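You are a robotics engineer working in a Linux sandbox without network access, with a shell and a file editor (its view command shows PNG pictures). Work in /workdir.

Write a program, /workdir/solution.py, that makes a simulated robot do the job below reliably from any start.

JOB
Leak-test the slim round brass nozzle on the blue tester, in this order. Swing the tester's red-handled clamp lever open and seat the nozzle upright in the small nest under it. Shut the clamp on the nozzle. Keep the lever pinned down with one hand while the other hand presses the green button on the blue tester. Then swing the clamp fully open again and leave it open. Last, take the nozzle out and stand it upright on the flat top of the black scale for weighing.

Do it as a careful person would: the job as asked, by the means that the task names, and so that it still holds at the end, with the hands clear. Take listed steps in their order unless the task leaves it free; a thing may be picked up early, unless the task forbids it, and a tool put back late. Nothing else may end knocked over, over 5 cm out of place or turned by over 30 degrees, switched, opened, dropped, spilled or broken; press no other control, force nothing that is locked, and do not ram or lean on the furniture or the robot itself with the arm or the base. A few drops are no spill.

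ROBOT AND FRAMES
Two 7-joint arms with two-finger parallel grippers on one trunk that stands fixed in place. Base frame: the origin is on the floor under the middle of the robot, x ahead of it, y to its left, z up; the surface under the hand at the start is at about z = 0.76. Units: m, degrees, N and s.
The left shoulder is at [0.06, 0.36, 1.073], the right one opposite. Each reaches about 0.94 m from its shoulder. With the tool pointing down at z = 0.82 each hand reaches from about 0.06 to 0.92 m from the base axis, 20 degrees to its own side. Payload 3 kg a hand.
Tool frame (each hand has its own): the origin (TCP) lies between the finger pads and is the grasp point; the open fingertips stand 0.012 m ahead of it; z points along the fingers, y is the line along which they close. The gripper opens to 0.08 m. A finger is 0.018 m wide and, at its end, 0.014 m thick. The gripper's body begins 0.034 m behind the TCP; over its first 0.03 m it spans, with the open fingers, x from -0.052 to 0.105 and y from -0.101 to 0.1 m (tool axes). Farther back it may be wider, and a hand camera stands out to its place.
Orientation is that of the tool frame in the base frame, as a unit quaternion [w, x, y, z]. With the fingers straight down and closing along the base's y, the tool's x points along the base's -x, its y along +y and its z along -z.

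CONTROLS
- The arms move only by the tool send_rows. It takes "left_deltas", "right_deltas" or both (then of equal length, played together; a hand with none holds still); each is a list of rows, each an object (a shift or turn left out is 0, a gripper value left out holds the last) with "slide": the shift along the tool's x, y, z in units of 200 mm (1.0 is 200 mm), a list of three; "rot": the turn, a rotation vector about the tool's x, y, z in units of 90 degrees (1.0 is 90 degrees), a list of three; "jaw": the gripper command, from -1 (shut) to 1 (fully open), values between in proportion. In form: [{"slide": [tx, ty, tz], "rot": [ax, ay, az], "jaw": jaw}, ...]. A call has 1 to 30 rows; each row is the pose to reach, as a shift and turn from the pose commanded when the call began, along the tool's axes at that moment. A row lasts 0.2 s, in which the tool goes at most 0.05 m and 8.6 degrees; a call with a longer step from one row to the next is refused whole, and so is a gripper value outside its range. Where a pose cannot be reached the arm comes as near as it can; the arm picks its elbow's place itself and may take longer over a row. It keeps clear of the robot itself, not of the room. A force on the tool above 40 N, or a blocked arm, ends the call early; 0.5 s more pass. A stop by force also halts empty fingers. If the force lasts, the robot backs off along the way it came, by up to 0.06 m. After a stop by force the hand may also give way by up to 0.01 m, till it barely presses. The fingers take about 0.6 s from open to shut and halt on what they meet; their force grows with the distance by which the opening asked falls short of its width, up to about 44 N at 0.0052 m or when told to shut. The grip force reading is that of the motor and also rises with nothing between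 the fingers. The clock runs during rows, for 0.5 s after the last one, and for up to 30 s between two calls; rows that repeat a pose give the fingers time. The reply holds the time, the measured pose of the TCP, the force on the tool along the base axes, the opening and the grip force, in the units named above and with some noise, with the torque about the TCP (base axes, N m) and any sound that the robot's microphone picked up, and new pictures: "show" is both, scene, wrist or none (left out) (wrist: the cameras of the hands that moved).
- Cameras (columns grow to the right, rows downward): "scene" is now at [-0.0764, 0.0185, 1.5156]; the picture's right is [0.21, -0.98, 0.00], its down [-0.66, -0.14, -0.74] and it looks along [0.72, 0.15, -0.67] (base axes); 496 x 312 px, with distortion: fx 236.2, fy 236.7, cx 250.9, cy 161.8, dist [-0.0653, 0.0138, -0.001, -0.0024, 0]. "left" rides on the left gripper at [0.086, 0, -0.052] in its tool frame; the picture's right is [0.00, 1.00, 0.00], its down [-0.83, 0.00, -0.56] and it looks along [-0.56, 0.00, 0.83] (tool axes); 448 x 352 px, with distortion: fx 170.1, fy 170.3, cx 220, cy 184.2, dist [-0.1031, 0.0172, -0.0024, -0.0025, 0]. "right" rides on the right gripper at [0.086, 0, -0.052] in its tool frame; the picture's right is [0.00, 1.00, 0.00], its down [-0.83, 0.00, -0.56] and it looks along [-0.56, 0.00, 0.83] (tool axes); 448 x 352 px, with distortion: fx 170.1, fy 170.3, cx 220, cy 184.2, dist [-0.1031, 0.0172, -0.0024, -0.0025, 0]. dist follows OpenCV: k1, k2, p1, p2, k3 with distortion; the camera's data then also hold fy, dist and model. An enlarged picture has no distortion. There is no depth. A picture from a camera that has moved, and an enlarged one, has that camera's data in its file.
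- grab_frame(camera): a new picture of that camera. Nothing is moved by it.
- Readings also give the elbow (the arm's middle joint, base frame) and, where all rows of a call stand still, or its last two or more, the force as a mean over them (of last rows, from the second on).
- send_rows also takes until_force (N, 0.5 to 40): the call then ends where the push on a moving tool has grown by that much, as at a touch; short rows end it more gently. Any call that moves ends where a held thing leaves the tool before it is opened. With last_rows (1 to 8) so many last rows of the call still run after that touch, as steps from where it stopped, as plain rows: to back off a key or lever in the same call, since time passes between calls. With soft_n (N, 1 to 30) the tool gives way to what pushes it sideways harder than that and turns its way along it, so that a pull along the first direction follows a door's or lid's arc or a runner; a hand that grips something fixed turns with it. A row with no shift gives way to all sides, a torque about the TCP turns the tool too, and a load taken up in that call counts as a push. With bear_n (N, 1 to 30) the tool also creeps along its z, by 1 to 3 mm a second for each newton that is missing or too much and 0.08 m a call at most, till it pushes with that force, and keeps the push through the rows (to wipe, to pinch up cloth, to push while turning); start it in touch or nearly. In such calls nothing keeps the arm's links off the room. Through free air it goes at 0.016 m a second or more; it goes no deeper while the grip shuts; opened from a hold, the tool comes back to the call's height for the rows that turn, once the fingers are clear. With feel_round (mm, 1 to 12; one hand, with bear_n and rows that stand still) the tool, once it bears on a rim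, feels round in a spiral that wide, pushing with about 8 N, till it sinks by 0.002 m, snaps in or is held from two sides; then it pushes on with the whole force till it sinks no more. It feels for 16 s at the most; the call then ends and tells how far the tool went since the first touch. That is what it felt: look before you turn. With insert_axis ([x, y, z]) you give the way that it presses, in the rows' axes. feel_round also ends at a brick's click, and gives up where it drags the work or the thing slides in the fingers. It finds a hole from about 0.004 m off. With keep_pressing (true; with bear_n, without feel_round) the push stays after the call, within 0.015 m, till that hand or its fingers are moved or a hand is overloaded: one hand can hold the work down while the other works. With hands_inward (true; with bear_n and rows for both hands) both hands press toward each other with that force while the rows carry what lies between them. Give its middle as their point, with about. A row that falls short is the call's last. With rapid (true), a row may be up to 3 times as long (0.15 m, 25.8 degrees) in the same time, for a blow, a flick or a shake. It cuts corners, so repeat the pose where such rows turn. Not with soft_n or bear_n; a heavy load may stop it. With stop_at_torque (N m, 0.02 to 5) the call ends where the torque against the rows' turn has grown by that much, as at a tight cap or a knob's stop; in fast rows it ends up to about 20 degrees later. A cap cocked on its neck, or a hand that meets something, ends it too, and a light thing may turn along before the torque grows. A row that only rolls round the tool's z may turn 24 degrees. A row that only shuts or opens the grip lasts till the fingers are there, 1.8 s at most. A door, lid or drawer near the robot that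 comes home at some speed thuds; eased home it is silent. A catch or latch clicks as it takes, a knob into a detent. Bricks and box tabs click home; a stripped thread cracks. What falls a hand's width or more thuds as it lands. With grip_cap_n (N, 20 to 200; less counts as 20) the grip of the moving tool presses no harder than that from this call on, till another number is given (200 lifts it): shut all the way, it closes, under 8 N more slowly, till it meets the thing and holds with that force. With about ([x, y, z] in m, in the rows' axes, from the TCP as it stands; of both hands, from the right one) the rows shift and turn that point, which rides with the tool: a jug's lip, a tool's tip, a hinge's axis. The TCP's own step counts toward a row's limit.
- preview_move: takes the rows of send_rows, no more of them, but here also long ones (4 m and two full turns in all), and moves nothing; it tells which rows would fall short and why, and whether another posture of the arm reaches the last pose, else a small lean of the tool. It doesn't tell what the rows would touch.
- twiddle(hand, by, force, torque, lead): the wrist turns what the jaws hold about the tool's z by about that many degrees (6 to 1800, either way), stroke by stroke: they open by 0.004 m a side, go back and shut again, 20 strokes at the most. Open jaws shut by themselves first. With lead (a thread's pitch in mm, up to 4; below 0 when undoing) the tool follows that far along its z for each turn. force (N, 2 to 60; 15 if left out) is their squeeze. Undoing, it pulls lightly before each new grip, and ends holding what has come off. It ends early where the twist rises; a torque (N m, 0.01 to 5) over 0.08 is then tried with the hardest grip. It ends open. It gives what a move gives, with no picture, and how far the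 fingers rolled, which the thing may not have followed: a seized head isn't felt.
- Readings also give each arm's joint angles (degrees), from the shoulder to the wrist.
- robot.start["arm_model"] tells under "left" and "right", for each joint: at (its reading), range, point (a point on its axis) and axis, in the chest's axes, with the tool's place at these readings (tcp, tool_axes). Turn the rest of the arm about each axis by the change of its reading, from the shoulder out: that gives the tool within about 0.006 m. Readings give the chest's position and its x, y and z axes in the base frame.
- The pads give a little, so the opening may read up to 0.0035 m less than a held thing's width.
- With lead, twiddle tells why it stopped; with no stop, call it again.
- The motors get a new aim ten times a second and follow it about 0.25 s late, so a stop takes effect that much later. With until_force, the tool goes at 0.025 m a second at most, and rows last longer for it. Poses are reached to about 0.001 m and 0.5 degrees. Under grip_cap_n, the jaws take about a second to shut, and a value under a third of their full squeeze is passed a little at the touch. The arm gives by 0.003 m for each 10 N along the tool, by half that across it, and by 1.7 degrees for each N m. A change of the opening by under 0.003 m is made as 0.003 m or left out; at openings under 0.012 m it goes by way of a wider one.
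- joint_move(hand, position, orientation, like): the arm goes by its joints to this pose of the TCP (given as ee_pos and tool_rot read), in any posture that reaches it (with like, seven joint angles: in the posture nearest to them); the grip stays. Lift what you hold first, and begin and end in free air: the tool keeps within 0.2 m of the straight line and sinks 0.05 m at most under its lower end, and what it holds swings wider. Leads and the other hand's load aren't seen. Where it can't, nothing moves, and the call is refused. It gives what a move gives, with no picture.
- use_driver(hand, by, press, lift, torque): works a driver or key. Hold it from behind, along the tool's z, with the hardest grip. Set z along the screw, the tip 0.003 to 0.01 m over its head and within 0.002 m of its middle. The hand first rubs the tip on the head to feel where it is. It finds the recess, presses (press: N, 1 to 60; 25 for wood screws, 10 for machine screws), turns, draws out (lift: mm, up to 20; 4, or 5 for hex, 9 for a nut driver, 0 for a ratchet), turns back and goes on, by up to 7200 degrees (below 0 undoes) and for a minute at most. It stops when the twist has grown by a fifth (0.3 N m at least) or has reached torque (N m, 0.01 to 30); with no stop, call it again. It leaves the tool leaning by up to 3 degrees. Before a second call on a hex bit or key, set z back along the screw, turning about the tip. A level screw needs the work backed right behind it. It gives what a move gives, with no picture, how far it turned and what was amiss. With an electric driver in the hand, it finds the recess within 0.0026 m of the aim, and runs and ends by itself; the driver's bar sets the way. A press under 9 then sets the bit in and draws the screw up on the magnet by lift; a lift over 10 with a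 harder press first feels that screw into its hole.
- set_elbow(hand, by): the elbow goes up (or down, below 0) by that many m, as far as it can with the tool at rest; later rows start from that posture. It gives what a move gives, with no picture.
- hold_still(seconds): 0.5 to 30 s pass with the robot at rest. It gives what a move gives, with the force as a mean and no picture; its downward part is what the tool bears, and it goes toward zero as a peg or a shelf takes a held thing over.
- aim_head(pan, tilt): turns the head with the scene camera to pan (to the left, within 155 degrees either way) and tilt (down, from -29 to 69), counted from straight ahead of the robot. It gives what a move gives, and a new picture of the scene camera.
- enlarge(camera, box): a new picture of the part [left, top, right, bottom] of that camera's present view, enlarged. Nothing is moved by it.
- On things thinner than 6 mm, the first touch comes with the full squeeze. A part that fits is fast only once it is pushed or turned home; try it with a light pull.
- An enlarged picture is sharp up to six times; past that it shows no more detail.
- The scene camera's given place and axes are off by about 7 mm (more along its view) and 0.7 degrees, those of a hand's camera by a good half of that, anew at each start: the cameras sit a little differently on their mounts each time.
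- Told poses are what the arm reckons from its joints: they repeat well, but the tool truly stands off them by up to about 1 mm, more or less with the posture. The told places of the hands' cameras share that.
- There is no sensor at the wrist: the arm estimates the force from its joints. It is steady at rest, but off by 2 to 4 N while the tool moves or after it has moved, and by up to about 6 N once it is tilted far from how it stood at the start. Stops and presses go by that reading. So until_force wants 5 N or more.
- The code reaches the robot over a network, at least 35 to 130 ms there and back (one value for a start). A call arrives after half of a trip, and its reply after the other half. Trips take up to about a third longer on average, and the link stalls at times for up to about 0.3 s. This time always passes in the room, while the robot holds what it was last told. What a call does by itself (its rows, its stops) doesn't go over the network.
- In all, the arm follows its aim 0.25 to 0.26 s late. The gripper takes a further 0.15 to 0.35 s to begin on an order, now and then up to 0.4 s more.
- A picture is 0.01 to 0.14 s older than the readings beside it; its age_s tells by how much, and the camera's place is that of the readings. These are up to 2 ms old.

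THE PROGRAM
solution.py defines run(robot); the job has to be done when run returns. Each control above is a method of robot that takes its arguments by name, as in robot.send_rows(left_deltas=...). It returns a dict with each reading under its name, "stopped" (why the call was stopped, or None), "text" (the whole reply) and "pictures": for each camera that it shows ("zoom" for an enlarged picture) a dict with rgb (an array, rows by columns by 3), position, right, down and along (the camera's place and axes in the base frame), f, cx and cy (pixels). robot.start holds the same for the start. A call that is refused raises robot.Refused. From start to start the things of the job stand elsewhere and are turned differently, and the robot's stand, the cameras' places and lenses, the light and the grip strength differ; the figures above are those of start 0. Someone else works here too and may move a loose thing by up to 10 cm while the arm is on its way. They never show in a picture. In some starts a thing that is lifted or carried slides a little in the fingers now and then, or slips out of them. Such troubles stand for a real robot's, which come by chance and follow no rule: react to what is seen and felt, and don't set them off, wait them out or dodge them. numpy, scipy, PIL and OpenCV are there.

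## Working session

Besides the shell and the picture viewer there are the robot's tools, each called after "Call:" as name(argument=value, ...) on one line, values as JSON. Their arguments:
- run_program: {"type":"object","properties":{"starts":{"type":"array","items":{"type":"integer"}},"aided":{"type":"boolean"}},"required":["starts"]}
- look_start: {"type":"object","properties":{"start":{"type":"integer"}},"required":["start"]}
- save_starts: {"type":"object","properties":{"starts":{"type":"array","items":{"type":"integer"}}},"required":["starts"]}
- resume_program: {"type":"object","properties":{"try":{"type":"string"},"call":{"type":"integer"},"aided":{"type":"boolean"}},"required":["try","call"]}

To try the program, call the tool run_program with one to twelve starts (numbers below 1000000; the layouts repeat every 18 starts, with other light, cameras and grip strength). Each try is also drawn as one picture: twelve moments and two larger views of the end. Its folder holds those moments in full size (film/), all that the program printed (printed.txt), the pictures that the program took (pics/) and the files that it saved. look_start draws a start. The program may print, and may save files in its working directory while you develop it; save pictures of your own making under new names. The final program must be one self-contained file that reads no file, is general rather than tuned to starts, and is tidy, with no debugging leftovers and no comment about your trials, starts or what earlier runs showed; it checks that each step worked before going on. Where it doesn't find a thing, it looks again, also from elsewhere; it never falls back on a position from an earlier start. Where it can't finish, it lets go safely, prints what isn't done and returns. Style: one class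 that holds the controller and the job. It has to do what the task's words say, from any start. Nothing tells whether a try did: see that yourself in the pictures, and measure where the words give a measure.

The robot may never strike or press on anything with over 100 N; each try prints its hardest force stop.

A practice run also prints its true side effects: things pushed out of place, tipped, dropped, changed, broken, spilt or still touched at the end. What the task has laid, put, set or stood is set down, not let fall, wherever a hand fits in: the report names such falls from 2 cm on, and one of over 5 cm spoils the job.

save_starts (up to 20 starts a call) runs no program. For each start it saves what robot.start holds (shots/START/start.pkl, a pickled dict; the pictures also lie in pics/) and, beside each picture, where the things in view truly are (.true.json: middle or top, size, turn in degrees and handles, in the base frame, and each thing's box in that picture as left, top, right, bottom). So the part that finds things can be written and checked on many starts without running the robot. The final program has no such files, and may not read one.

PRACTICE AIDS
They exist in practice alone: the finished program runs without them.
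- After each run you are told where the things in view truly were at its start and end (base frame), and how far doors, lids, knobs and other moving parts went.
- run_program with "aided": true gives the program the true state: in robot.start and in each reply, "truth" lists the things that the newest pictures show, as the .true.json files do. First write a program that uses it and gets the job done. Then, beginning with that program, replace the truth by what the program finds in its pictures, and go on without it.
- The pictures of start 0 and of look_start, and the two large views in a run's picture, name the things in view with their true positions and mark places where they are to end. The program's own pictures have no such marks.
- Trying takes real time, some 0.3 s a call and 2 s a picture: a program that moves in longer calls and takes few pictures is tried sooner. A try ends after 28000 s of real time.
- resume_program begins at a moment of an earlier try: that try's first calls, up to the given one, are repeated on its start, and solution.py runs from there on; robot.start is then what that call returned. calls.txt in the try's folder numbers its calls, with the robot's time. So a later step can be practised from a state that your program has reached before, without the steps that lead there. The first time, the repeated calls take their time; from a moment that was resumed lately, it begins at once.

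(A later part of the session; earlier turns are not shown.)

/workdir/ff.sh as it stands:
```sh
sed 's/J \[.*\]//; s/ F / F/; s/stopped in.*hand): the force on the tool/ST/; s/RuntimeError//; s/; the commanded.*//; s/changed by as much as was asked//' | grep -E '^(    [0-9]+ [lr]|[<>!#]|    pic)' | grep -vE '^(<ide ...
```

Call:
run_program(starts=[48], aided=true)

```text
start 48: the program ran to its end; ended at 126 s after 78 calls; force stops 1, the hardest at 40 N; side effects: none; picture: runs/022_start48/film.png
truly, at the start (base frame, m): leak tester clamp middle [0.532, -0.05, 0.868], turned to -0.0 degrees (shut 0.0, open 100.0); brass nozzle middle [0.234, -0.091, 0.785], turned -6.0 degrees; leak tester nest top [0.535, -0.05, 0.795], turned -90.0 degrees; leak test start button middle [0.515, -0.185, 0.808], slid to -0.0 (shut 0.0, open 0.005); parts scale pan top [0.462, 0.18, 0.778], turned -90.0 degrees; full carton left flap middle [0.372, -0.357, 0.844], turned to 258.0 degrees (shut 0.0, open 240.0); full carton back flap middle [0.546, -0.458, 0.84], turned to 260.0 degrees (shut 0.0, open 240.0); parts scale middle [0.444, 0.18, 0.769], turned -90.0 degrees; parts scale tare button middle [0.358, 0.125, 0.779], slid to -0.0 (shut 0.0, open 0.002); brass fitting middle [0.514, -0.39, 0.788], turned -34.0 degrees; brass fitting middle [0.479, -0.39, 0.788], turned -71.0 degrees; brass fitting middle [0.443, -0.39, 0.788], turned -48.0 degrees; brass fitting middle [0.514, -0.424, 0.788], turned -61.0 degrees; brass fitting middle [0.479, -0.424, 0.788], turned -38.0 degrees; brass fitting middle [0.407, -0.39, 0.788], turned -85.0 degrees; brass fitting middle [0.443, -0.424, 0.788], turned -75.0 degrees
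truly, at the end (base frame, m): leak tester clamp middle [0.654, -0.05, 0.968], turned to 100.0 degrees (shut 0.0, open 100.0); brass nozzle middle [0.234, -0.091, 0.785], turned -6.0 degrees; leak tester nest top [0.535, -0.05, 0.795], turned -90.0 degrees; leak test start button middle [0.515, -0.185, 0.808], slid to -0.0 (shut 0.0, open 0.005); parts scale pan top [0.462, 0.18, 0.778], turned -90.0 degrees; full carton back flap middle [0.546, -0.458, 0.84], turned to 260.0 degrees (shut 0.0, open 240.0); full carton left flap middle [0.372, -0.357, 0.844], turned to 258.0 degrees (shut 0.0, open 240.0); brass fitting middle [0.479, -0.39, 0.788], turned -71.0 degrees; brass fitting middle [0.514, -0.39, 0.788], turned -34.0 degrees; brass fitting middle [0.479, -0.424, 0.788], turned -38.0 degrees; brass fitting middle [0.443, -0.39, 0.788], turned -48.0 degrees; full carton right flap middle [0.372, -0.559, 0.844], turned to 258.0 degrees (shut 0.0, open 240.0); brass fitting middle [0.514, -0.424, 0.788], turned -61.0 degrees; brass fitting middle [0.443, -0.424, 0.788], turned -75.0 degrees; full carton middle [0.372, -0.458, 0.822], turned -90.0 degrees; brass fitting middle [0.479, -0.458, 0.788], turned -65.0 degrees
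truly, parts that move: leak tester clamp turns from 0 (shut) to 100 (open) degrees: -0 at the start, -0 to 100 on the way, 100 at the end; leak test start button slides from 0 (shut) to 5 (open) mm: -0 at the start, -0 to -0 on the way, -0 at the end; full carton left flap turns from 0 (shut) to 240 (open) degrees: 258 at the start, 258 to 258 on the way, 258 at the end; full carton back flap turns from 0 (shut) to 240 (open) degrees: 260 at the start, 260 to 260 on the way, 260 at the end; parts scale tare button slides from 0 (shut) to 2 (open) mm: -0 at the start, -0 to -0 on the way, -0 at the end; full carton right flap turns from 0 (shut) to 240 (open) degrees: 258 at the start, 258 to 258 on the way, 258 at the end; left drawer selector turns from -50 (shut) to 50 (open) degrees: 0 at the start, 0 to 0 on the way, 0 at the end; right drawer selector turns from -50 (shut) to 50 (open) degrees: 0 at the start, 0 to 0 on the way, 0 at the end
Mishap: the left arm stopped: stopped in row 2 (left hand): the force on the tool passed its limit at 40 N (the readings are from after the stop); the commanded pose is now the measured one
t 125.6 calls 78
```

```bash
cd /workdir && cp final.py solution.py; sed -n '/^<survey/,/^>swing/p' runs/022_start48/trace.txt | sh ff.sh
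```

```text
<survey [0.5345, -0.0508, 0.7948, 0.0109] ([0.0006, 0.0008, -0.0032, -0.0114, -0.0015, -0.0006] [-0.0012, 0.0035, -0.0021, -0.003, 0.0013, 0.0024] [-0.0034, 0.0015, 0.002, -0.
>open_clamp () call27
    pic 11 scene
<lever 0.0 [-0.0]
>ease_lever () call29
    30 l t 53.4 [-54.3, 440.8, 355.0] [0.2, 0.2] F[-1.7, -3.6, -0.6] op 0.045 0.0   
    31 l t 58.0 [-87.1, -0.2, 132.9] [-0.1, -9.3] F[-3.2, -2.2, -0.6] op 0.045 0.0   
    32 l t 60.3 [-95.1, -0.1, 61.8] [-0.2, -8.8] F[-3.3, -0.7, -1.7] op 0.045 0.1   
    pic 13 left
    35 l t 61.7 [-95.2, 0.4, 62.3] [-0.1, -8.6] F[-2.0, -2.2, -1.3] op 0.0 0.1  ST passed its limit at 40 N (the readings are from after the stop)
    pic 15 left
!ease_lever ('the left arm stopped: ST passed its limit at 40 N (the readings are from after the stop)
!open_clamp ('the left arm stopped: ST passed its limit at 40 N (the readings are from after the stop)
>let_go () call37
    38 l t 63.4 [-95.0, 0.4, 61.7] [-0.1, -8.7] F[-1.9, -2.7, -1.3] op 0.0399 0.0   
    39 l t 65.6 [-86.1, 0.4, 121.4] [-0.2, -8.7] F[-3.0, -3.8, -0.8] op 0.0399 0.1   
    40 l t 70.4 [-53.6, 441.8, 353.7] [-0.0, -0.0] F[-0.9, -2.8, -1.5] op 0.0399 0.0   
>open_clamp () call41
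    pic 17 scene
<lever 0.0 [-0.0]
>ease_lever () call43
    44 l t 72.7 [-54.6, 440.7, 354.7] [-0.0, -0.0] F[-1.0, -2.4, -0.8] op 0.045 0.0   
    45 l t 77.3 [-84.2, 1.4, 129.6] [0.1, -8.8] F[-3.3, -1.8, 0.0] op 0.045 0.0   
    46 l t 79.7 [-95.4, -0.8, 62.6] [-0.2, -9.2] F[-0.8, -2.2, -0.1] op 0.045 0.1   
    pic 19 left
    49 l t 81.2 [-94.9, 0.3, 63.4] [-0.1, -9.1] F[-1.8, 1.5, 0.5] op 0.0 28.9   
    pic 21 left
    52 l t 83.0 [-95.4, 0.6, 67.4] [-0.0, -8.6] F[-1.5, 0.3, -5.2] op 0.0 28.9   
    53 l t 84.5 [-95.6, 0.6, 67.3] [-0.0, -9.8] F[1.8, -5.5, -23.7] op 0.0 28.4   
    54 l t 86.1 [-95.4, 0.8, 70.6] [-0.1, -9.6] F[-4.0, -0.8, -27.0] op 0.0 28.5   
    55 l t 87.7 [-95.3, 0.8, 75.0] [-0.1, -10.7] F[-5.7, 0.3, -28.3] op 0.0 29.0   
    56 l t 89.3 [-95.0, 0.8, 80.5] [-0.2, -11.9] F[-5.1, -0.4, -24.9] op 0.0 29.0   
    57 l t 90.8 [-94.0, 0.6, 91.2] [-0.2, -12.9] F[-7.7, 2.1, -9.1] op 0.0 29.0   
    58 l t 93.2 [-89.7, 1.1, 108.6] [-0.3, -19.1] F[-2.2, -2.9, -2.2] op 0.0 28.9   
    59 l t 94.7 [-85.1, 1.1, 124.0] [-0.1, -25.1] F[-3.1, -4.5, -1.8] op 0.0 28.3   
    60 l t 96.3 [-83.8, 1.3, 124.1] [-0.3, -25.2] F[-1.1, -2.0, 0.0] op 0.045 0.0   
    61 l t 99.0 [-54.8, 1.3, 188.1] [-0.3, -25.2] F[-3.2, -3.2, -1.0] op 0.045 0.1   
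<lever 17.0 [17.5]
>swing_lever (100) call62
```

```bash
cd /workdir && cmp final.py solution.py; cmp final.py final_v2.py; wc -l final.py && sed -n 1,330p final.py
```

```text
947 final.py
"""Leak-test the brass nozzle on the blue tester, then stand it on the scale.

Places are in the tester's frame: the origin is the floor of the nest, x points to the tester's back, y to its left
and z up. The tester's white labels give that frame and also how the three cameras sit on their mounts.
A pose is (x, y, z, yaw, lean): at yaw 0 the fingers close along y, and a positive lean points them forward.
"""
import itertools

import cv2
import numpy as np
from scipy.ndimage import maximum_filter1d, uniform_filter1d
from scipy.optimize import least_squares, minimize
from scipy.spatial.transform import Rotation

UP = np.array([0.0, 0.0, 1.0])
SIDES = {"left": 1, "right": -1}
TABLE_HEIGHT = 0.76
REACH = 0.76        # level, from the shoulder, with the fingers down
REST_JOINTS = [0, -25, 0, 132, 0, 72, 0]

# The tester. Rectangles are (x, y, half length in x, half length in y); boxes add their top and their turn.
TABLE = -0.035
NEST = np.zeros(3)
NEST_TOP = 0.012
PLATE = (0.03, -0.065, 0.10, 0.14, 0.0, 0)
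FIXTURES = [PLATE,
            (0.03, -0.065, 0.085, 0.166, -0.03, 0),   # side flanges
            (0.0, 0.0, 0.025, 0.025, NEST_TOP, 0),    # nest block
            (-0.02, -0.135, 0.017, 0.017, 0.017, 0),  # start button
            (0.072, -0.125, 0.012, 0.057, 0.015, 0),  # lamps
            (0.31, -0.19, 0.11, 0.30, 0.12, 0)]       # control box behind the tester
LABELS = np.array([(-0.052, -0.135, 0.007, 0.035), (0.045, -0.080, 0.007, 0.018), (0.045, -0.125, 0.007, 0.018),
                   (0.045, -0.170, 0.007, 0.018), (0.110, -0.125, 0.007, 0.055)])
LAMPS = np.array([(0.072, -0.080, 0.007), (0.072, -0.125, 0.007), (0.072, -0.170, 0.007)])
BUTTON = np.array([-0.02, -0.135, 0.017])
PIVOT = np.array([0.1, 0.0, 0.072])
SPRING = np.array([0.077, 0.0, 0.035])   # as yellow as the nozzle
FREE_ANGLE = 18     # from here up the lever is clear of its over-centre spring
OPEN_ANGLE = 100
SURVEY = {"right": [(-0.01, -0.10, 0.24, 100, 5), (0.0, -0.14, 0.16, 80, 25), (-0.01, -0.10, 0.14, 30, 0),
                    (-0.01, -0.10, 0.15, -30, 0)],
          "left": [(-0.07, -0.06, 0.24, -100, 5), (-0.06, -0.085, 0.17, -80, 28), (-0.07, -0.06, 0.14, -30, 0),
                   (-0.07, -0.06, 0.15, 30, 0)]}
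STAND_SPOT = np.array([-0.048, -0.062, 0.0])    # a leaning hand's camera hangs over the plate's edge here
OPEN_SPOT = np.array([-0.2, -0.04, TABLE])

# Turned parts, as rows of (height, radius).
HANDLE = np.array([(0, 10.5), (87, 10.5)]) / 1000
NOZZLE = np.array([(0, 8.3), (13, 8.3), (13, 11), (21.5, 11), (25, 6.5),
                   (40, 6.5), (40, 7.9), (45, 7.9), (50, 6.2)]) / 1000
GRIP_HEIGHT = 0.04

# The scale. Places on it are counted from its middle.
SCALE_HALF = (0.11, 0.085)
SCALE_TOP = -0.017
PAN = (0.018, 0, 0)
TARE_BUTTON = (-0.086, -0.055, 0)


# ---------------------------------------------------------------- geometry

def turn(axes, degrees):
    return Rotation.from_euler(axes, degrees, degrees=True).as_matrix()


def attitude(pose):
    """The tool's axes at a pose, or at each of an array of poses."""
    return turn("ZY", np.asarray(pose)[..., 3:] * [1, -1] + [0, 180])


def shifted(pose, shift):
    return pose + np.append(shift, [0, 0])


def backed(pose, distance):
    """The pose drawn back along the fingers."""
    return shifted(pose, -distance * attitude(pose)[:, 2])


def spaced(stops, step):
    """Poses at even steps along the line through the stops; 2 degrees count as 1 cm."""
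    stops = np.array(stops, float)
    way = np.append(0, np.cumsum(np.linalg.norm(np.diff(stops, axis=0) / [1, 1, 1, 200, 200], axis=1)))
    marks = np.linspace(0, way[-1], int(way[-1] / step) + 2)
    return np.stack([np.interp(marks, way, column) for column in stops.T], 1)


def lattice(half, cell):
    """A level grid of points round the origin, rows along x and columns along y."""
    xs, ys = (np.arange(-round(h / cell), round(h / cell) + 1) * cell for h in half)
    return np.stack(np.meshgrid(xs, ys, 0.0, indexing="ij"), -1)[:, :, 0]


def covers(box, points, margin):
    """Whether points lie over a box, or within margin of it."""
    return np.all(np.abs((points[..., :2] - box[:2]) @ turn("z", box[5])[:2, :2]) - margin < box[2:4], -1)


def hand_points(opening):
    """Points that span the fingers and the gripper's body, in the tool frame."""
    fingers = [(x, side * (opening / 2 + out), z) for x in (-0.009, 0.009) for side in (-1, 1)
               for out, z in np.array([(0, 12), (14, 12), (15, 4), (17, -4), (22, -12), (31, -22)]) / 1000]
    body = itertools.product(np.linspace(-0.052, 0.105, 6), np.linspace(-0.1, 0.1, 8), np.linspace(-0.034, -0.19, 5))
    return np.array([*fingers, *body])


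def rings(profile, foot, axis):
    """Points on a turned part, a ring for each row of its profile."""
    angles = np.linspace(0, 2 * np.pi, 32, endpoint=False)
    circle = np.stack([np.cos(angles), np.sin(angles)], 1) @ np.linalg.svd([axis])[2][1:]
    return foot + profile[:, :1, None] * axis + profile[:, 1:, None] * circle


def heading_of(axis):
    return np.degrees(np.arctan2(axis[1], axis[0]))


def nozzle_grasps(foot, axis):
    """Ways to take the nozzle: how awkward each is, its pose, its opening, and whether it is by the head."""
    attitudes = itertools.product(range(-180, 180, 15), (0, 15, 25, 35, -25, -45))
    if axis[2] == 1:
        for yaw, lean in attitudes:
            yield abs(yaw) / 600 + abs(lean) / 60, np.array([*foot + GRIP_HEIGHT * UP, yaw, lean]), 0.044, True
        return
    if abs(heading_of(axis)) < 70 and np.linalg.norm(foot - OPEN_SPOT) < 0.08:
        yield -0.5, np.array([*foot + 0.042 * axis, heading_of(axis), -40]), 0.036, True
    for (yaw, lean), aside in itertools.product(attitudes, (0, -0.005, 0.005)):
        along, across, _ = turn("z", yaw - heading_of(axis))[:, 0]
        cost = 0.75 - 0.15 * along + abs(across) * (0.6 + 1.5 * abs(along)) + abs(lean) / 60 + 60 * abs(aside)
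        place = foot + (0.019 + 0.006 * abs(across)) * axis + turn("z", yaw)[:, 0] * aside
        yield cost, np.array([*place, yaw, lean]), 0.032 + 0.029 * abs(across), False


def handle_point(angle):
    return PIVOT + turn("y", angle) @ [-0.192, 0, 0.010]


def pinch_pose(angle):
    """The lever's handle between the finger pads."""
    return np.array([*handle_point(angle), 0, (angle - FREE_ANGLE) / 2])


def ring_pose(angle):
    """The fingers closed round the lever's handle, which holds whatever the grip's strength."""
    return backed(np.array([*handle_point(angle), 0, -angle - 9]), -0.02)


# ---------------------------------------------------------------- pictures

def project(view, points):
    """The pixels at which a view shows these points."""
    local = (points - view["at"]) @ view["axes"]
    x, y = np.moveaxis(local[..., :2] / np.maximum(local[..., 2:], 1e-4), -1, 0)
    k1, k2, p1, p2, k3 = view["dist"]
    r2 = np.minimum(x * x + y * y, 4.0)
    gain = 1 + r2 * (k1 + r2 * (k2 + r2 * k3)) + 2 * np.clip(p1 * y + p2 * x, -0.05, 0.05)
    return np.stack([x * gain + p2 * r2, y * gain + p1 * r2, np.ones_like(x)], -1) @ view["lens"][:2].T


def at_height(start, direction, z):
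    return start + direction * (z - start[2]) / direction[2]


def colours(view, grid):
    """What a view shows at a grid of points; black outside the picture."""
    return cv2.remap(view["rgb"], project(view, grid).astype(np.float32), None, cv2.INTER_LINEAR)


def yellowness(rgb):
    """Above 0 for brass and card, below 0 for blue."""
    return np.log((np.minimum(1.5 * rgb[..., 0], rgb[..., 1]) + 12) / (rgb[..., 2] + 12))


def draw_rectangles(grid, rectangles, soft):
    inside = [np.min(np.array(r[2:]) - np.abs(grid[..., :2] - r[:2]), -1) for r in rectangles]
    return np.clip(np.max(inside, 0) / soft + 0.5, 0, 1).astype(np.float32)


def outline(view, profile, foot, axis):
    """A turned part as the view would show it: 1 inside, 0 outside."""
    pixels = np.clip(project(view, rings(profile, foot, axis)) * 16, -1e5, 1e5).round().astype(np.int32)
    mask = np.zeros(view["rgb"].shape[:2], np.float32)
    for lower, upper in zip(pixels, pixels[1:]):
        cv2.fillConvexPoly(mask, cv2.convexHull(np.vstack([lower, upper])), 1.0, cv2.LINE_8, 4)
    return mask


def match(image, pattern):
    """The best correlation with a pattern, and its shift (rows, columns, 0) from the image's middle."""
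    scores = cv2.matchTemplate(image, pattern, cv2.TM_CCOEFF_NORMED)
    j, i = np.add(cv2.minMaxLoc(scores[1:-1, 1:-1])[3], 1)
    fine = [(c - a) / max(4 * b - 2 * a - 2 * c, 1e-9) for a, b, c in (scores[i - 1:i + 2, j], scores[i, j - 1:j + 2])]
    return scores[i, j], np.append(np.clip(fine, -1, 1) + [i, j] - np.subtract(scores.shape, 1) / 2, 0)


def peaks(grid, values, apart, count):
    """The grid's points with the highest values, kept apart from each other."""
    for _ in range(count):
        best = grid[np.unravel_index(np.argmax(values), values.shape)]
        values = values * (np.linalg.norm(grid - best, axis=-1) > apart)
        yield best


def match_labels(view, labels, slack, cell, origin=0.0, yaw=0.0):
    """The likeness of white labels that lie within slack of their places, and the origin that they give."""
    low, high = np.min(labels[:, :2] - labels[:, 2:], 0), np.max(labels[:, :2] + labels[:, 2:], 0)
    middle, half = np.append((low + high) / 2, 0), (high - low) / 2 + 8 * cell
    red = colours(view, origin + (lattice(half + slack, cell) + middle) @ turn("z", yaw).T)[..., 0]
    unlettered = cv2.morphologyEx(red, cv2.MORPH_CLOSE, np.ones((2 * round(0.0015 / cell) + 1,) * 2))
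    likeness, shift = match(unlettered, draw_rectangles(lattice(half, cell) + middle, labels, 0.002))
    return likeness, origin + turn("z", yaw) @ shift * cell


def label_rays(view):
    """Pairs of a label's place and the direction in which the camera sees it; none if too few are clear."""
    origin = match_labels(view, LABELS, 0.04, 0.001)[1]
    pairs = []
    for label in LABELS:
        place = np.append(label[:2], 0)
        likeness, shift = match_labels(view, label[None], 0.005, 0.0005, origin)
        if likeness > 0.8 and colours(view, place + shift + lattice(label[2:] + 0.003, 0.001)).any(-1).all():
            pairs.append((place, (place + shift - view["at"]) @ view["axes"]))
    return pairs if len(pairs) >= 4 else []


def lever_angle(view):
    """How far the red handle is swung open; None where it isn't seen."""
    r, g, b = np.moveaxis(view["rgb"], -1, 0)
    red = (r > 1.5 * g + 15) & (b > 0.8 * g)
    fits = []
    for angle in np.arange(-4, 108, 0.5):
        mask = outline(view, HANDLE, PIVOT + turn("y", angle) @ [-0.12, 0, 0], turn("y", angle + 8) @ [-1, 0, 0])
        fits.append((2 * mask[red].sum() - mask.sum(), angle))
    score, angle = max(fits)
    return angle if score > 0 else None


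def nest_hole(view):
    """The middle of the nest's hole, from the front half of its rim; None where it isn't seen."""
    cell, front = 0.00025, np.array([-0.008, 0, 0])
    red = colours(view, lattice((0.011, 0.019), cell) + front + NEST_TOP * UP)[..., 0]
    pattern = np.clip((np.linalg.norm(lattice((0.006, 0.014), cell) + front, axis=-1) - 0.01) / 0.0005 + 0.5, 0, 1)
    likeness, shift = match(np.minimum(red, 0.6 * red.max()), pattern.astype(np.float32))
    return shift * cell if likeness > 0.7 else None


def scale_box(view, carton):
    """The box of the black scale, from its four edges, which stay dark under glare; None where it isn't seen."""
    cell = 0.003
    fits = []
    for yaw in range(-90, 90, 5):
        grid = lattice((0.5, 0.5), cell) @ turn("z", yaw).T + [-0.03, 0.12, SCALE_TOP]
        light = colours(view, grid).max(-1)
        seen = cv2.erode(light, np.ones((9, 9))) > 0
        light = cv2.GaussianBlur(np.log(light + 12), (0, 0), 1)
        scores = 0
        for axis, side in itertools.product((0, 1), (-1, 1)):
            edge = np.clip(side * np.gradient(light, axis=axis) / 0.06, -1, 1) * seen
            edge = uniform_filter1d(edge, round(1.7 * SCALE_HALF[1 - axis] / cell), 1 - axis)
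            scores += np.roll(maximum_filter1d(edge, 5, axis) + edge, -side * round(SCALE_HALF[axis] / cell), axis) / 8
        near = np.linalg.norm((grid - grid.mean((0, 1))) / [0.27, 0.36, 1], axis=-1) < 1
        free = (grid[..., 1] > carton + 0.08) & ~covers(PLATE, grid, 0.07)
        _, score, _, (j, i) = cv2.minMaxLoc(cv2.blur(scores, (3, 3)) * (near & free))
        fits.append((score, (*grid[i, j, :2], *SCALE_HALF, SCALE_TOP, yaw)))
    score, box = max(fits)
    return box if score > 0.6 else None


def carton_side(view):
    """The y up to which the carton takes up the bench right of the tester."""
    grid = lattice((0.14, 0.22), 0.003) + [-0.15, -0.4, TABLE]
    covered = np.mean(yellowness(colours(view, grid)) > 0.2, 0) > 0.5
    return grid[0, covered, 1].max(initial=-0.62)


def brass_spots(view, carton):
    """Places in line with small yellow things on the bench, the clearest first."""
    cell = 0.003
    grid = lattice((0.32, 0.5), cell) + [-0.08, 0.02, -0.01]
    small = cv2.morphologyEx(np.clip(yellowness(colours(view, grid)), 0, 1), cv2.MORPH_TOPHAT, np.ones((15, 15)))
    return peaks(grid, cv2.GaussianBlur(small, (0, 0), 0.008 / cell) * (grid[..., 1] > carton), 0.04, 5)


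def fit_nozzle(views, place_of, start, blurs=(0.004, 0.001)):
    """Fit place_of(x) -> (foot, axis), x in m, to the brass outline in the views. Gives likeness, foot and axis."""
    x = np.array(start, float)
    brass = [np.clip(yellowness(view["rgb"]) / 0.55, 0, 1) for view in views]
    known = [view["rgb"].any(-1) for view in views]
    scales = [view["lens"][0, 0] / np.linalg.norm(place_of(x)[0] - view["at"]) for view in views]

    def masks(y):
        return [outline(view, NOZZLE, *place_of(y)) * shown for view, shown in zip(views, known)]

    for blur in blurs:
        edges = [seen - cv2.GaussianBlur(seen, (0, 0), blur * scale + 1) for seen, scale in zip(brass, scales)]
        options = dict(initial_simplex=np.vstack([x, x + np.eye(len(x)) * blur]), xatol=blur / 20, fatol=np.inf)
        x = minimize(lambda y: -sum(map(np.vdot, masks(y), edges)), x, method="Nelder-Mead", options=options).x
    likeness = []
    for mask, seen, scale in zip(masks(x), brass, scales):
        near = cv2.GaussianBlur(mask, (0, 0), 0.002 * scale + 1) > 0.01
        shape = cv2.matchTemplate(seen[near], mask[near], cv2.TM_CCOEFF_NORMED).item() if near.any() else 0
        likeness.append(shape * min(np.vdot(mask, seen) / (0.45 * mask.sum() + 1), 1))
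    return (np.mean(likeness), *place_of(x))


def bore_contrast(view, foot):
    """How clearly a dark bore shows in the top of a nozzle that stands there, from 0 to 1."""
    bore, top = (outline(view, np.array([(0.049, r), (0.049, r)]), foot, UP) for r in (0.003, 0.006))
    inner, outer = (np.vdot(mask, view["rgb"][..., 0]) / (mask.sum() + 1) for mask in (bore, top - bore))
    return max(outer - inner, 0) / (outer + 10)


def likeliest(fits):
    return max(fits, key=lambda fit: fit[0])


def loose_place(foot, axis):
    """A nozzle's place as a function of shifts in x and y and, where given, of two swings of its axis and a rise."""
    def place_of(x):
        dx, dy, *swing, dz = np.pad(x, (0, 5 - len(x)))
        new = Rotation.from_rotvec(35 * (swing @ np.linalg.svd([axis])[2][1:])).apply(axis)
        return foot + 0.025 * (axis - new) + [dx, dy, dz], new
    return place_of


def triangulate(views, foot, axis):
    """The nozzle's foot and axis from several views, whatever it rests on."""
    starts = [loose_place(foot + 0.025 * (axis - way), way) for way in (axis, -axis, UP)]
    _, foot, axis = likeliest(fit_nozzle(views, start, [0] * 5, (0.006, 0.003, 0.001)) for start in starts)
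    return (foot + GRIP_HEIGHT * (axis - UP), UP) if axis[2] > 0.93 else (foot, axis)
```

```bash
cd /workdir && sed -n 330,680p final.py
```

```text
    return (foot + GRIP_HEIGHT * (axis - UP), UP) if axis[2] > 0.93 else (foot, axis)


class LeakTest:
    """The controller and the job. A step that doesn't work raises RuntimeError."""

    def __init__(self, robot):
        self.robot = robot
        self.state = robot.start
        self.frame = np.zeros(4)    # the tester's x, y, z and yaw in the base frame
        self.mounts = {camera: np.zeros(6) for camera in ("scene", *SIDES)}
        self.angle = 0.0            # of the lever
        self.scale = None           # its box
        self.carton = -5.0          # the y of its near side
        self.nozzle = None          # foot and axis where it was last seen
        self.held = None            # foot and axis in the tool frame while it is in the fingers
        self.hand = "left"          # the hand that handles the nozzle
        self.bad_grasps = []        # poses in which the fingers didn't get hold of it

    # ------------------------------------------------------------ readings

    def local(self, point):
        return (point - self.frame[:3]) @ turn("z", self.frame[3])

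    def tool_axes(self, hand):
        return turn("z", -self.frame[3]) @ Rotation.from_quat(np.roll(self.state[hand + "_tool_rot"], -1)).as_matrix()

    def pose(self, hand):
        axes = self.tool_axes(hand)
        yaw, lean = np.degrees(np.arctan2([-axes[0, 1], -axes[2, 0]], [axes[1, 1], -axes[2, 2]]))
        return np.array([*self.local(self.state[hand + "_ee_pos"]), self.wrist_yaw(hand, yaw), lean])

    @staticmethod
    def wrist_yaw(hand, yaw, limit=180):
        """The same direction, counted within the turn that this wrist can make either way from its middle."""
        middle = -85 * SIDES[hand]
        return np.clip((yaw - middle + 180) % 360 - 180, -limit, limit) + middle

    def force(self, hand):
        return self.state[hand + "_force"] @ turn("z", self.frame[3])

    def stretch(self, hand, place):
        """The level distance of a place from the hand's shoulder."""
        return np.linalg.norm(place[:2] - self.local([0.06, 0.36 * SIDES[hand], 0])[:2])

    def view(self, camera, picture):
        """A picture with its camera's corrected place and axes."""
        axes = np.transpose([picture["right"], picture["down"], picture["along"]])
        mount = self.mounts[camera]
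        lens = [[picture["f"], 0, picture["cx"]], [0, picture.get("fy", picture["f"]), picture["cy"]], [0, 0, 1]]
        return dict(camera=camera, picture=picture, rgb=picture["rgb"], lens=np.array(lens, float),
                    dist=picture.get("dist", np.zeros(5)), at=self.local(picture["position"] + axes @ mount[:3]),
                    axes=turn("z", -self.frame[3]) @ axes @ Rotation.from_rotvec(mount[3:]).as_matrix())

    def look(self, camera):
        picture = self.robot.grab_frame(camera=camera)["pictures"][camera]
        return self.view(camera, dict(picture, rgb=np.float32(picture["rgb"])))

    def zoom(self, view, place, radius):
        """An enlarged view of what lies round a place."""
        size = np.array(view["rgb"].shape[1::-1])
        middle = project(view, place)
        half = np.abs(project(view, place + radius * np.eye(3)) - middle).max()
        half = np.clip(half, size[1] / 12, size[1] / 2 - 1)
        middle = np.clip(middle, half, size - half)
        box = [int(edge) for edge in (*middle - half, *middle + half)]
        picture = self.robot.enlarge(camera=view["camera"], box=box)["pictures"]["zoom"]
        return self.without_carton(self.view(view["camera"], dict(picture, rgb=np.float32(picture["rgb"]))))

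    def without_carton(self, view):
        """An enlarged view with the carton blacked out, as it has the colour of brass."""
        normal = np.cross([1, 0, 0], [0, self.carton + 0.004, TABLE] - view["at"])
        a, b, c = normal @ view["axes"] @ np.linalg.inv(view["lens"])
        rows, columns = np.indices(view["rgb"].shape[:2])
        view["rgb"][a * columns + b * rows + c < 0] = 0
        return view

    # ------------------------------------------------------------ moving

    def rows(self, hand, poses):
        here, axes = self.pose(hand), self.tool_axes(hand)
        return [{"slide": ((pose - here)[:3] @ axes / 0.2).tolist(),
                 "rot": (Rotation.from_matrix(axes.T @ attitude(pose)).as_rotvec(degrees=True) / 90).tolist()}
                for pose in poses]

    def send(self, hand, rows, **options):
        """Play rows. Tells whether they ended at a touch that was asked for; any other stop is raised."""
        self.state = self.robot.send_rows(**{hand + "_deltas": rows}, **options)
        stop = self.state["stopped"]
        if stop and not ("until_force" in options and "asked" in stop):
            raise RuntimeError(f"the {hand} arm stopped: {stop}")
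        return bool(stop)

    def move(self, hand, *stops, step=0.035, slack=0.008, **options):
        """Go through the stops and come to rest at the last, or at a touch if until_force is given."""
        poses = [*spaced([self.pose(hand), *stops], step)[1:]]
        poses += poses[-1:] * 3
        for first in range(0, len(poses), 30):
            if self.send(hand, self.rows(hand, poses[first:first + 30]), **options):
                return True
            if np.linalg.norm((self.pose(hand) - poses[:first + 30][-1])[:3]) > slack:
                raise RuntimeError(f"the {hand} arm fell short")
        return False

    def grip(self, hand, opening, cap=200):
        self.send(hand, [{"jaw": opening / 0.04 - 1}] * 2, grip_cap_n=cap)
        return self.state[hand + "_opening"]

    def ground(self, points, margin=0.0, extra=()):
        """The height of whatever stands on the bench within margin of each point."""
        tip = handle_point(self.angle)
        front = min(tip[0] - 0.02, 0.075)
        clamp = ((front + 0.15) / 2, -0.005, (0.15 - front) / 2, 0.028, tip[2] + 0.02, 0)
        carton = (0, self.carton - 0.49, 1, 0.5, 0.095, 0)
        boxes = [*FIXTURES, clamp, carton, *extra]
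        if self.scale:
            boxes += [self.scale, (*self.on_scale(TARE_BUTTON)[:2], 0.018, 0.018, SCALE_TOP + 0.003, 0)]
        return np.max([np.where(covers(box, points, margin), box[4], TABLE) for box in boxes], 0)

    def headroom(self, poses, body, margin, extra=()):
        """How high points that ride with the tool stay over the bench, at each pose."""
        points = poses[:, None, :3] + body @ attitude(poses).transpose(0, 2, 1)
        return np.min(points[..., 2] - self.ground(points, margin, extra), 1)

    def travel(self, hand, goal):
        """Take the empty hand to a pose, over whatever is in the way."""
        poses = spaced([self.pose(hand), goal], 0.01)
        nozzle = [(*self.nozzle[0][:2], 0.012, 0.012, self.nozzle[0][2] + 0.05, 0)] if self.nozzle else []
        poses[:, 2] += np.maximum(0.02 - self.headroom(poses, hand_points(0.05), 0.02, nozzle), 0)
        self.move(hand, *poses, goal, step=0.03)

    def park(self):
        """Take both hands up and out of the head camera's way, with the arms in their usual posture."""
        for hand, side in SIDES.items():
            rest = [0.48, 0.39 * side, 1.15]
            if np.linalg.norm(np.subtract(self.state[hand + "_ee_pos"], rest)) > 0.02:
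                self.travel(hand, np.array([*self.local(rest), -self.frame[3], 0]))
                self.state = self.robot.joint_move(hand=hand, position=rest, orientation=[0, 0, 1, 0], like=REST_JOINTS)

    # ------------------------------------------------------------ finding the tester

    def find_tester(self):
        """Set the frame roughly, from a blue patch that bears the labels. Gives the view that shows them."""
        self.frame = np.zeros(4)
        for pan, tilt in ((0, 52), (0, 42), (-25, 48), (25, 48)):
            self.state = self.robot.aim_head(pan=pan, tilt=tilt)
            scene = self.look("scene")
            grid = lattice((0.45, 0.7), 0.005) + [0.6, 0, TABLE_HEIGHT - TABLE]
            blue = cv2.blur(np.clip(-yellowness(colours(scene, grid)), 0, 0.8), (57, 41))
            for patch in peaks(grid, blue, 0.2, 3):
                view = self.zoom(scene, patch, 0.2)
                likeness, origin, yaw = likeliest(
                    (*match_labels(view, LABELS, 0.08, 0.0015, patch - turn("z", yaw) @ [*PLATE[:2], 0], yaw), yaw)
                    for yaw in range(-60, 61, 3))
                if likeness > 0.55:
                    self.frame = np.append(origin, yaw)
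                    return view
        raise RuntimeError("the blue tester is not to be seen")

    def adjust(self, views):
        """Fit the frame and the cameras' mounts to the labels. Gives the camera of each view that showed them."""
        sightings = [(view, label_rays(self.view(view["camera"], view["picture"]))) for view in views]
        spread = np.array([(5, 5, 8, 12, 12, 12), (3, 3, 4, 7, 7, 7), (3, 3, 4, 7, 7, 7)]).ravel() / 1000

        def misses(x):
            self.frame, self.mounts = x[:4], dict(zip(self.mounts, x[4:].reshape(3, 6)))
            found = [x[4:] / spread, [(x[2] + TABLE - TABLE_HEIGHT) / 0.002]]
            for view, pairs in sightings:
                view = self.view(view["camera"], view["picture"])
                found += [(at_height(view["at"], view["axes"] @ ray, 0) - place) / 0.0005 for place, ray in pairs]
            return np.concatenate(found)

        start = np.concatenate([self.frame, *self.mounts.values()])
        misses(least_squares(misses, start, loss="soft_l1", x_scale="jac").x)
        return [view["camera"] for view, pairs in sightings if pairs]

    def survey(self):
        self.park()
        views = [self.find_tester()]
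        self.adjust(views)
        for hand, poses in SURVEY.items():
            for aside in ((0, 0, 0), (0.015, 0.01, 0.03)):
                for pose in poses:
                    self.travel(hand, shifted(pose, aside))
                    views.append(self.look(hand))
                    cameras = self.adjust(views)
                if cameras.count(hand) >= 3:
                    break
            else:
                raise RuntimeError(f"the {hand} camera can't make out the tester's labels")
            self.park()

    # ------------------------------------------------------------ the clamp

    def see_lever(self, camera):
        for _ in range(2):
            view = self.look(camera)
            angle = lever_angle(self.zoom(view, PIVOT + [-0.06, 0, 0.09], 0.15) if camera == "scene" else view)
            if angle is not None:
                self.angle = float(np.clip(angle, 0, OPEN_ANGLE))
                return
            camera = "left" if camera == "scene" else "scene"
        raise RuntimeError("the red handle is not to be seen")

    def ease_lever(self, opening):
        """Take the lever through its spring in small steps that follow the side forces."""
        ring = ring_pose(min(self.angle, FREE_ANGLE) if self.angle > 6 else 0)
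        self.grip("left", 0.045)
        self.travel("left", backed(ring, 0.07))
        self.move("left", ring, step=0.012)
        unloaded = self.force("left")
        self.grip("left", 0)
        for _ in range(30):
            pose = self.pose("left")
            arm = (backed(pose, 0.017)[:3] - PIVOT) * [1, 0, 1]
            tangent = np.cross([0, 1, 0], arm) / np.linalg.norm(arm)
            angle = np.degrees(np.arctan2(arm[2], -arm[0])) - 3
            force = self.force("left") - unloaded
            pull = -force @ tangent
            if angle > FREE_ANGLE - 1 if opening else angle < 2 and pull < 6:
                break
            if opening:
                by = min(5, FREE_ANGLE - angle) if angle > 7 else 2 if angle < 1 and pull < 10 else 1.2
            else:
                by = 12 - angle if angle > 13 else -1.2
            lean = np.clip(-(angle + 9 + by * (angle > 7)) - pose[4], -6, 6)
            shift = turn("y", by) @ arm - arm + (force + pull * tangent) * 0.00012
            self.send("left", self.rows("left", [pose + np.array([*shift, 0, lean]) * k / 3 for k in (1, 2, 3, 3, 3)]))
        self.grip("left", 0.045)
        self.move("left", backed(self.pose("left"), 0.07), step=0.02)
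        self.see_lever("left")

    def swing_lever(self, angle):
        self.grip("left", 0.045)
        self.travel("left", backed(pinch_pose(self.angle), 0.06))
        self.move("left", pinch_pose(self.angle), step=0.015)
        if self.grip("left", 0, cap=20) < 0.015:
            raise RuntimeError("the fingers missed the handle")
        short = min(angle, OPEN_ANGLE - 4)
        self.move("left", *map(pinch_pose, np.linspace(self.angle, short, 30)), step=0.017, slack=0.015)
        if angle > short:
            self.move("left", pinch_pose(angle + 3), step=0.0015, slack=0.015, until_force=10)
        if self.state["left_opening"] < 0.015:
            raise RuntimeError("the handle slipped from the fingers")
        self.angle = angle
        self.grip("left", 0.045)
        self.move("left", backed(self.pose("left"), 0.06), step=0.02)

    def open_clamp(self):
        self.park()
        self.see_lever("scene")
        if self.angle < FREE_ANGLE - 6:
            self.ease_lever(opening=True)
        if self.angle < FREE_ANGLE - 6:
            raise RuntimeError("the lever sprang shut again")
        self.swing_lever(OPEN_ANGLE)
        self.park()
        self.see_lever("scene")
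        if self.angle < OPEN_ANGLE - 5:
            raise RuntimeError("the lever isn't fully open")

    def shut_clamp(self):
        if self.angle > FREE_ANGLE + 6:
            self.swing_lever(FREE_ANGLE)
        self.see_lever("left")
        if self.angle > FREE_ANGLE + 6:
            raise RuntimeError("the lever didn't come along")
        if self.angle > 3:
            self.ease_lever(opening=False)
        if self.angle > 3:
            raise RuntimeError("the lever isn't shut")

    def lamp_light(self):
        view = self.look("right")
        return np.array([np.median(colours(view, lamp + lattice((0.003, 0.003), 0.001)).min(-1)) for lamp in LAMPS])

    def run_test(self):
        """Pin the lever with the left hand and press the button with the right, till a result lamp lights."""
        pin = np.array([*handle_point(0) + [0.012, 0, 0.027], -90, 0])
        hover = np.array([*BUTTON + [0, -0.02, 0.08], 90, 12])
        for hand in SIDES:
            self.grip(hand, 0)
        self.travel("left", backed(pin, 0.03))
        self.move("left", pin, step=0.01)
        unloaded = self.force("left")
        self.send("left", [{"slide": [0, 0, 0]}] * 11, bear_n=14, keep_pressing=True)
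        self.move("right", shifted(hover, [0, -0.06, 0.12]), hover)
        unlit = self.lamp_light()
        for push in (10, 15):
            if (self.force("left") - unloaded)[2] < 7:
                raise RuntimeError("the left hand isn't pinning the lever")
            self.move("right", shifted(hover, [0, 0.02, -0.055]), step=0.02)
            self.move("right", shifted(hover, [0, 0.02, -0.08]), step=0.0025, until_force=push)
            self.state = self.robot.hold_still(seconds=1)
            self.move("right", hover, step=0.02)
            for _ in range(5):
                self.state = self.robot.hold_still(seconds=2)
                _, passed, failed = self.lamp_light() > unlit + 50
                if passed or failed:
                    print("The tester shows", "PASS." if passed else "FAIL.")
                    self.move("right", shifted(hover, [0, -0.06, 0.12]))
                    self.move("left", backed(pin, 0.05), slack=0.03)
                    self.grip("right", 0.045)
                    return
        raise RuntimeError("no result lamp lit")

    # ------------------------------------------------------------ finding the nozzle and the scale

    def identify(self, view, spot):
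        """The likeliest way for the nozzle to stand, lie or lean on the bench in line with a spot."""
        around = lattice((0.035, 0.035), 0.001)
        for _ in range(6):
            brass = np.clip(yellowness(colours(view, spot + around)) - 0.2, 1e-6, 0.3)
            spot = spot + np.average(np.vstack(around), 0, np.ravel(brass * np.exp(-np.sum((around / 0.02) ** 2, -1))))
        fits = [(0, spot, UP)]
        if np.linalg.norm(at_height(view["at"], spot - view["at"], SPRING[2]) - SPRING) < 0.025:
            return fits[0]
        lying = [(turn("z", heading) @ [0.993, 0, -0.118], 0.011) for heading in range(0, 360, 45)]
        for (axis, rise), level in itertools.product([(UP, 0.025), *lying], (TABLE, SCALE_TOP, 0, NEST_TOP)):
            middle = at_height(view["at"], spot - view["at"], level + rise)
            in_nest = level == 0 and axis is UP and np.linalg.norm(middle[:2]) < 0.02
            if in_nest or level in self.ground(middle + lattice((0.015, 0.015), 0.015)):
                place_of = loose_place(middle - 0.025 * axis, axis)
                likeness, foot, fitted = fit_nozzle([view], place_of, [0] * (2 if axis is UP else 4))
                if axis is UP:
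                    likeness += 0.2 * (bore_contrast(view, foot) - 0.2)
                if axis is UP and np.linalg.norm(foot[:2]) < 0.01:
                    likeness += 0.06 if in_nest else -0.2
                fits.append((likeness - 0.1 * abs(fitted[2] - axis[2]), foot, fitted))
        return likeliest(fits)

    def see_nozzle(self, camera):
        """Look for the nozzle where it was, then anywhere in view. Gives the enlarged view that shows it."""
        whole = self.look(camera)
        last = [self.nozzle[0] + 0.025 * self.nozzle[1]] if self.nozzle else []
        fits = []
        for spot in [*last, *brass_spots(whole, self.carton)]:
            view = self.zoom(whole, spot, 0.045)
            fits.append((*self.identify(view, spot), view))
            if fits[-1][0] > 0.78:
                break
        likeness, foot, axis, view = likeliest(fits)
        if likeness < 0.65:
            return None
        self.nozzle = foot, axis
        return view

    def outlooks(self):
        """Cameras to search with in turn: the head's with the arms parked, then the hands' over the bench."""
        self.park()
        yield "scene"
```

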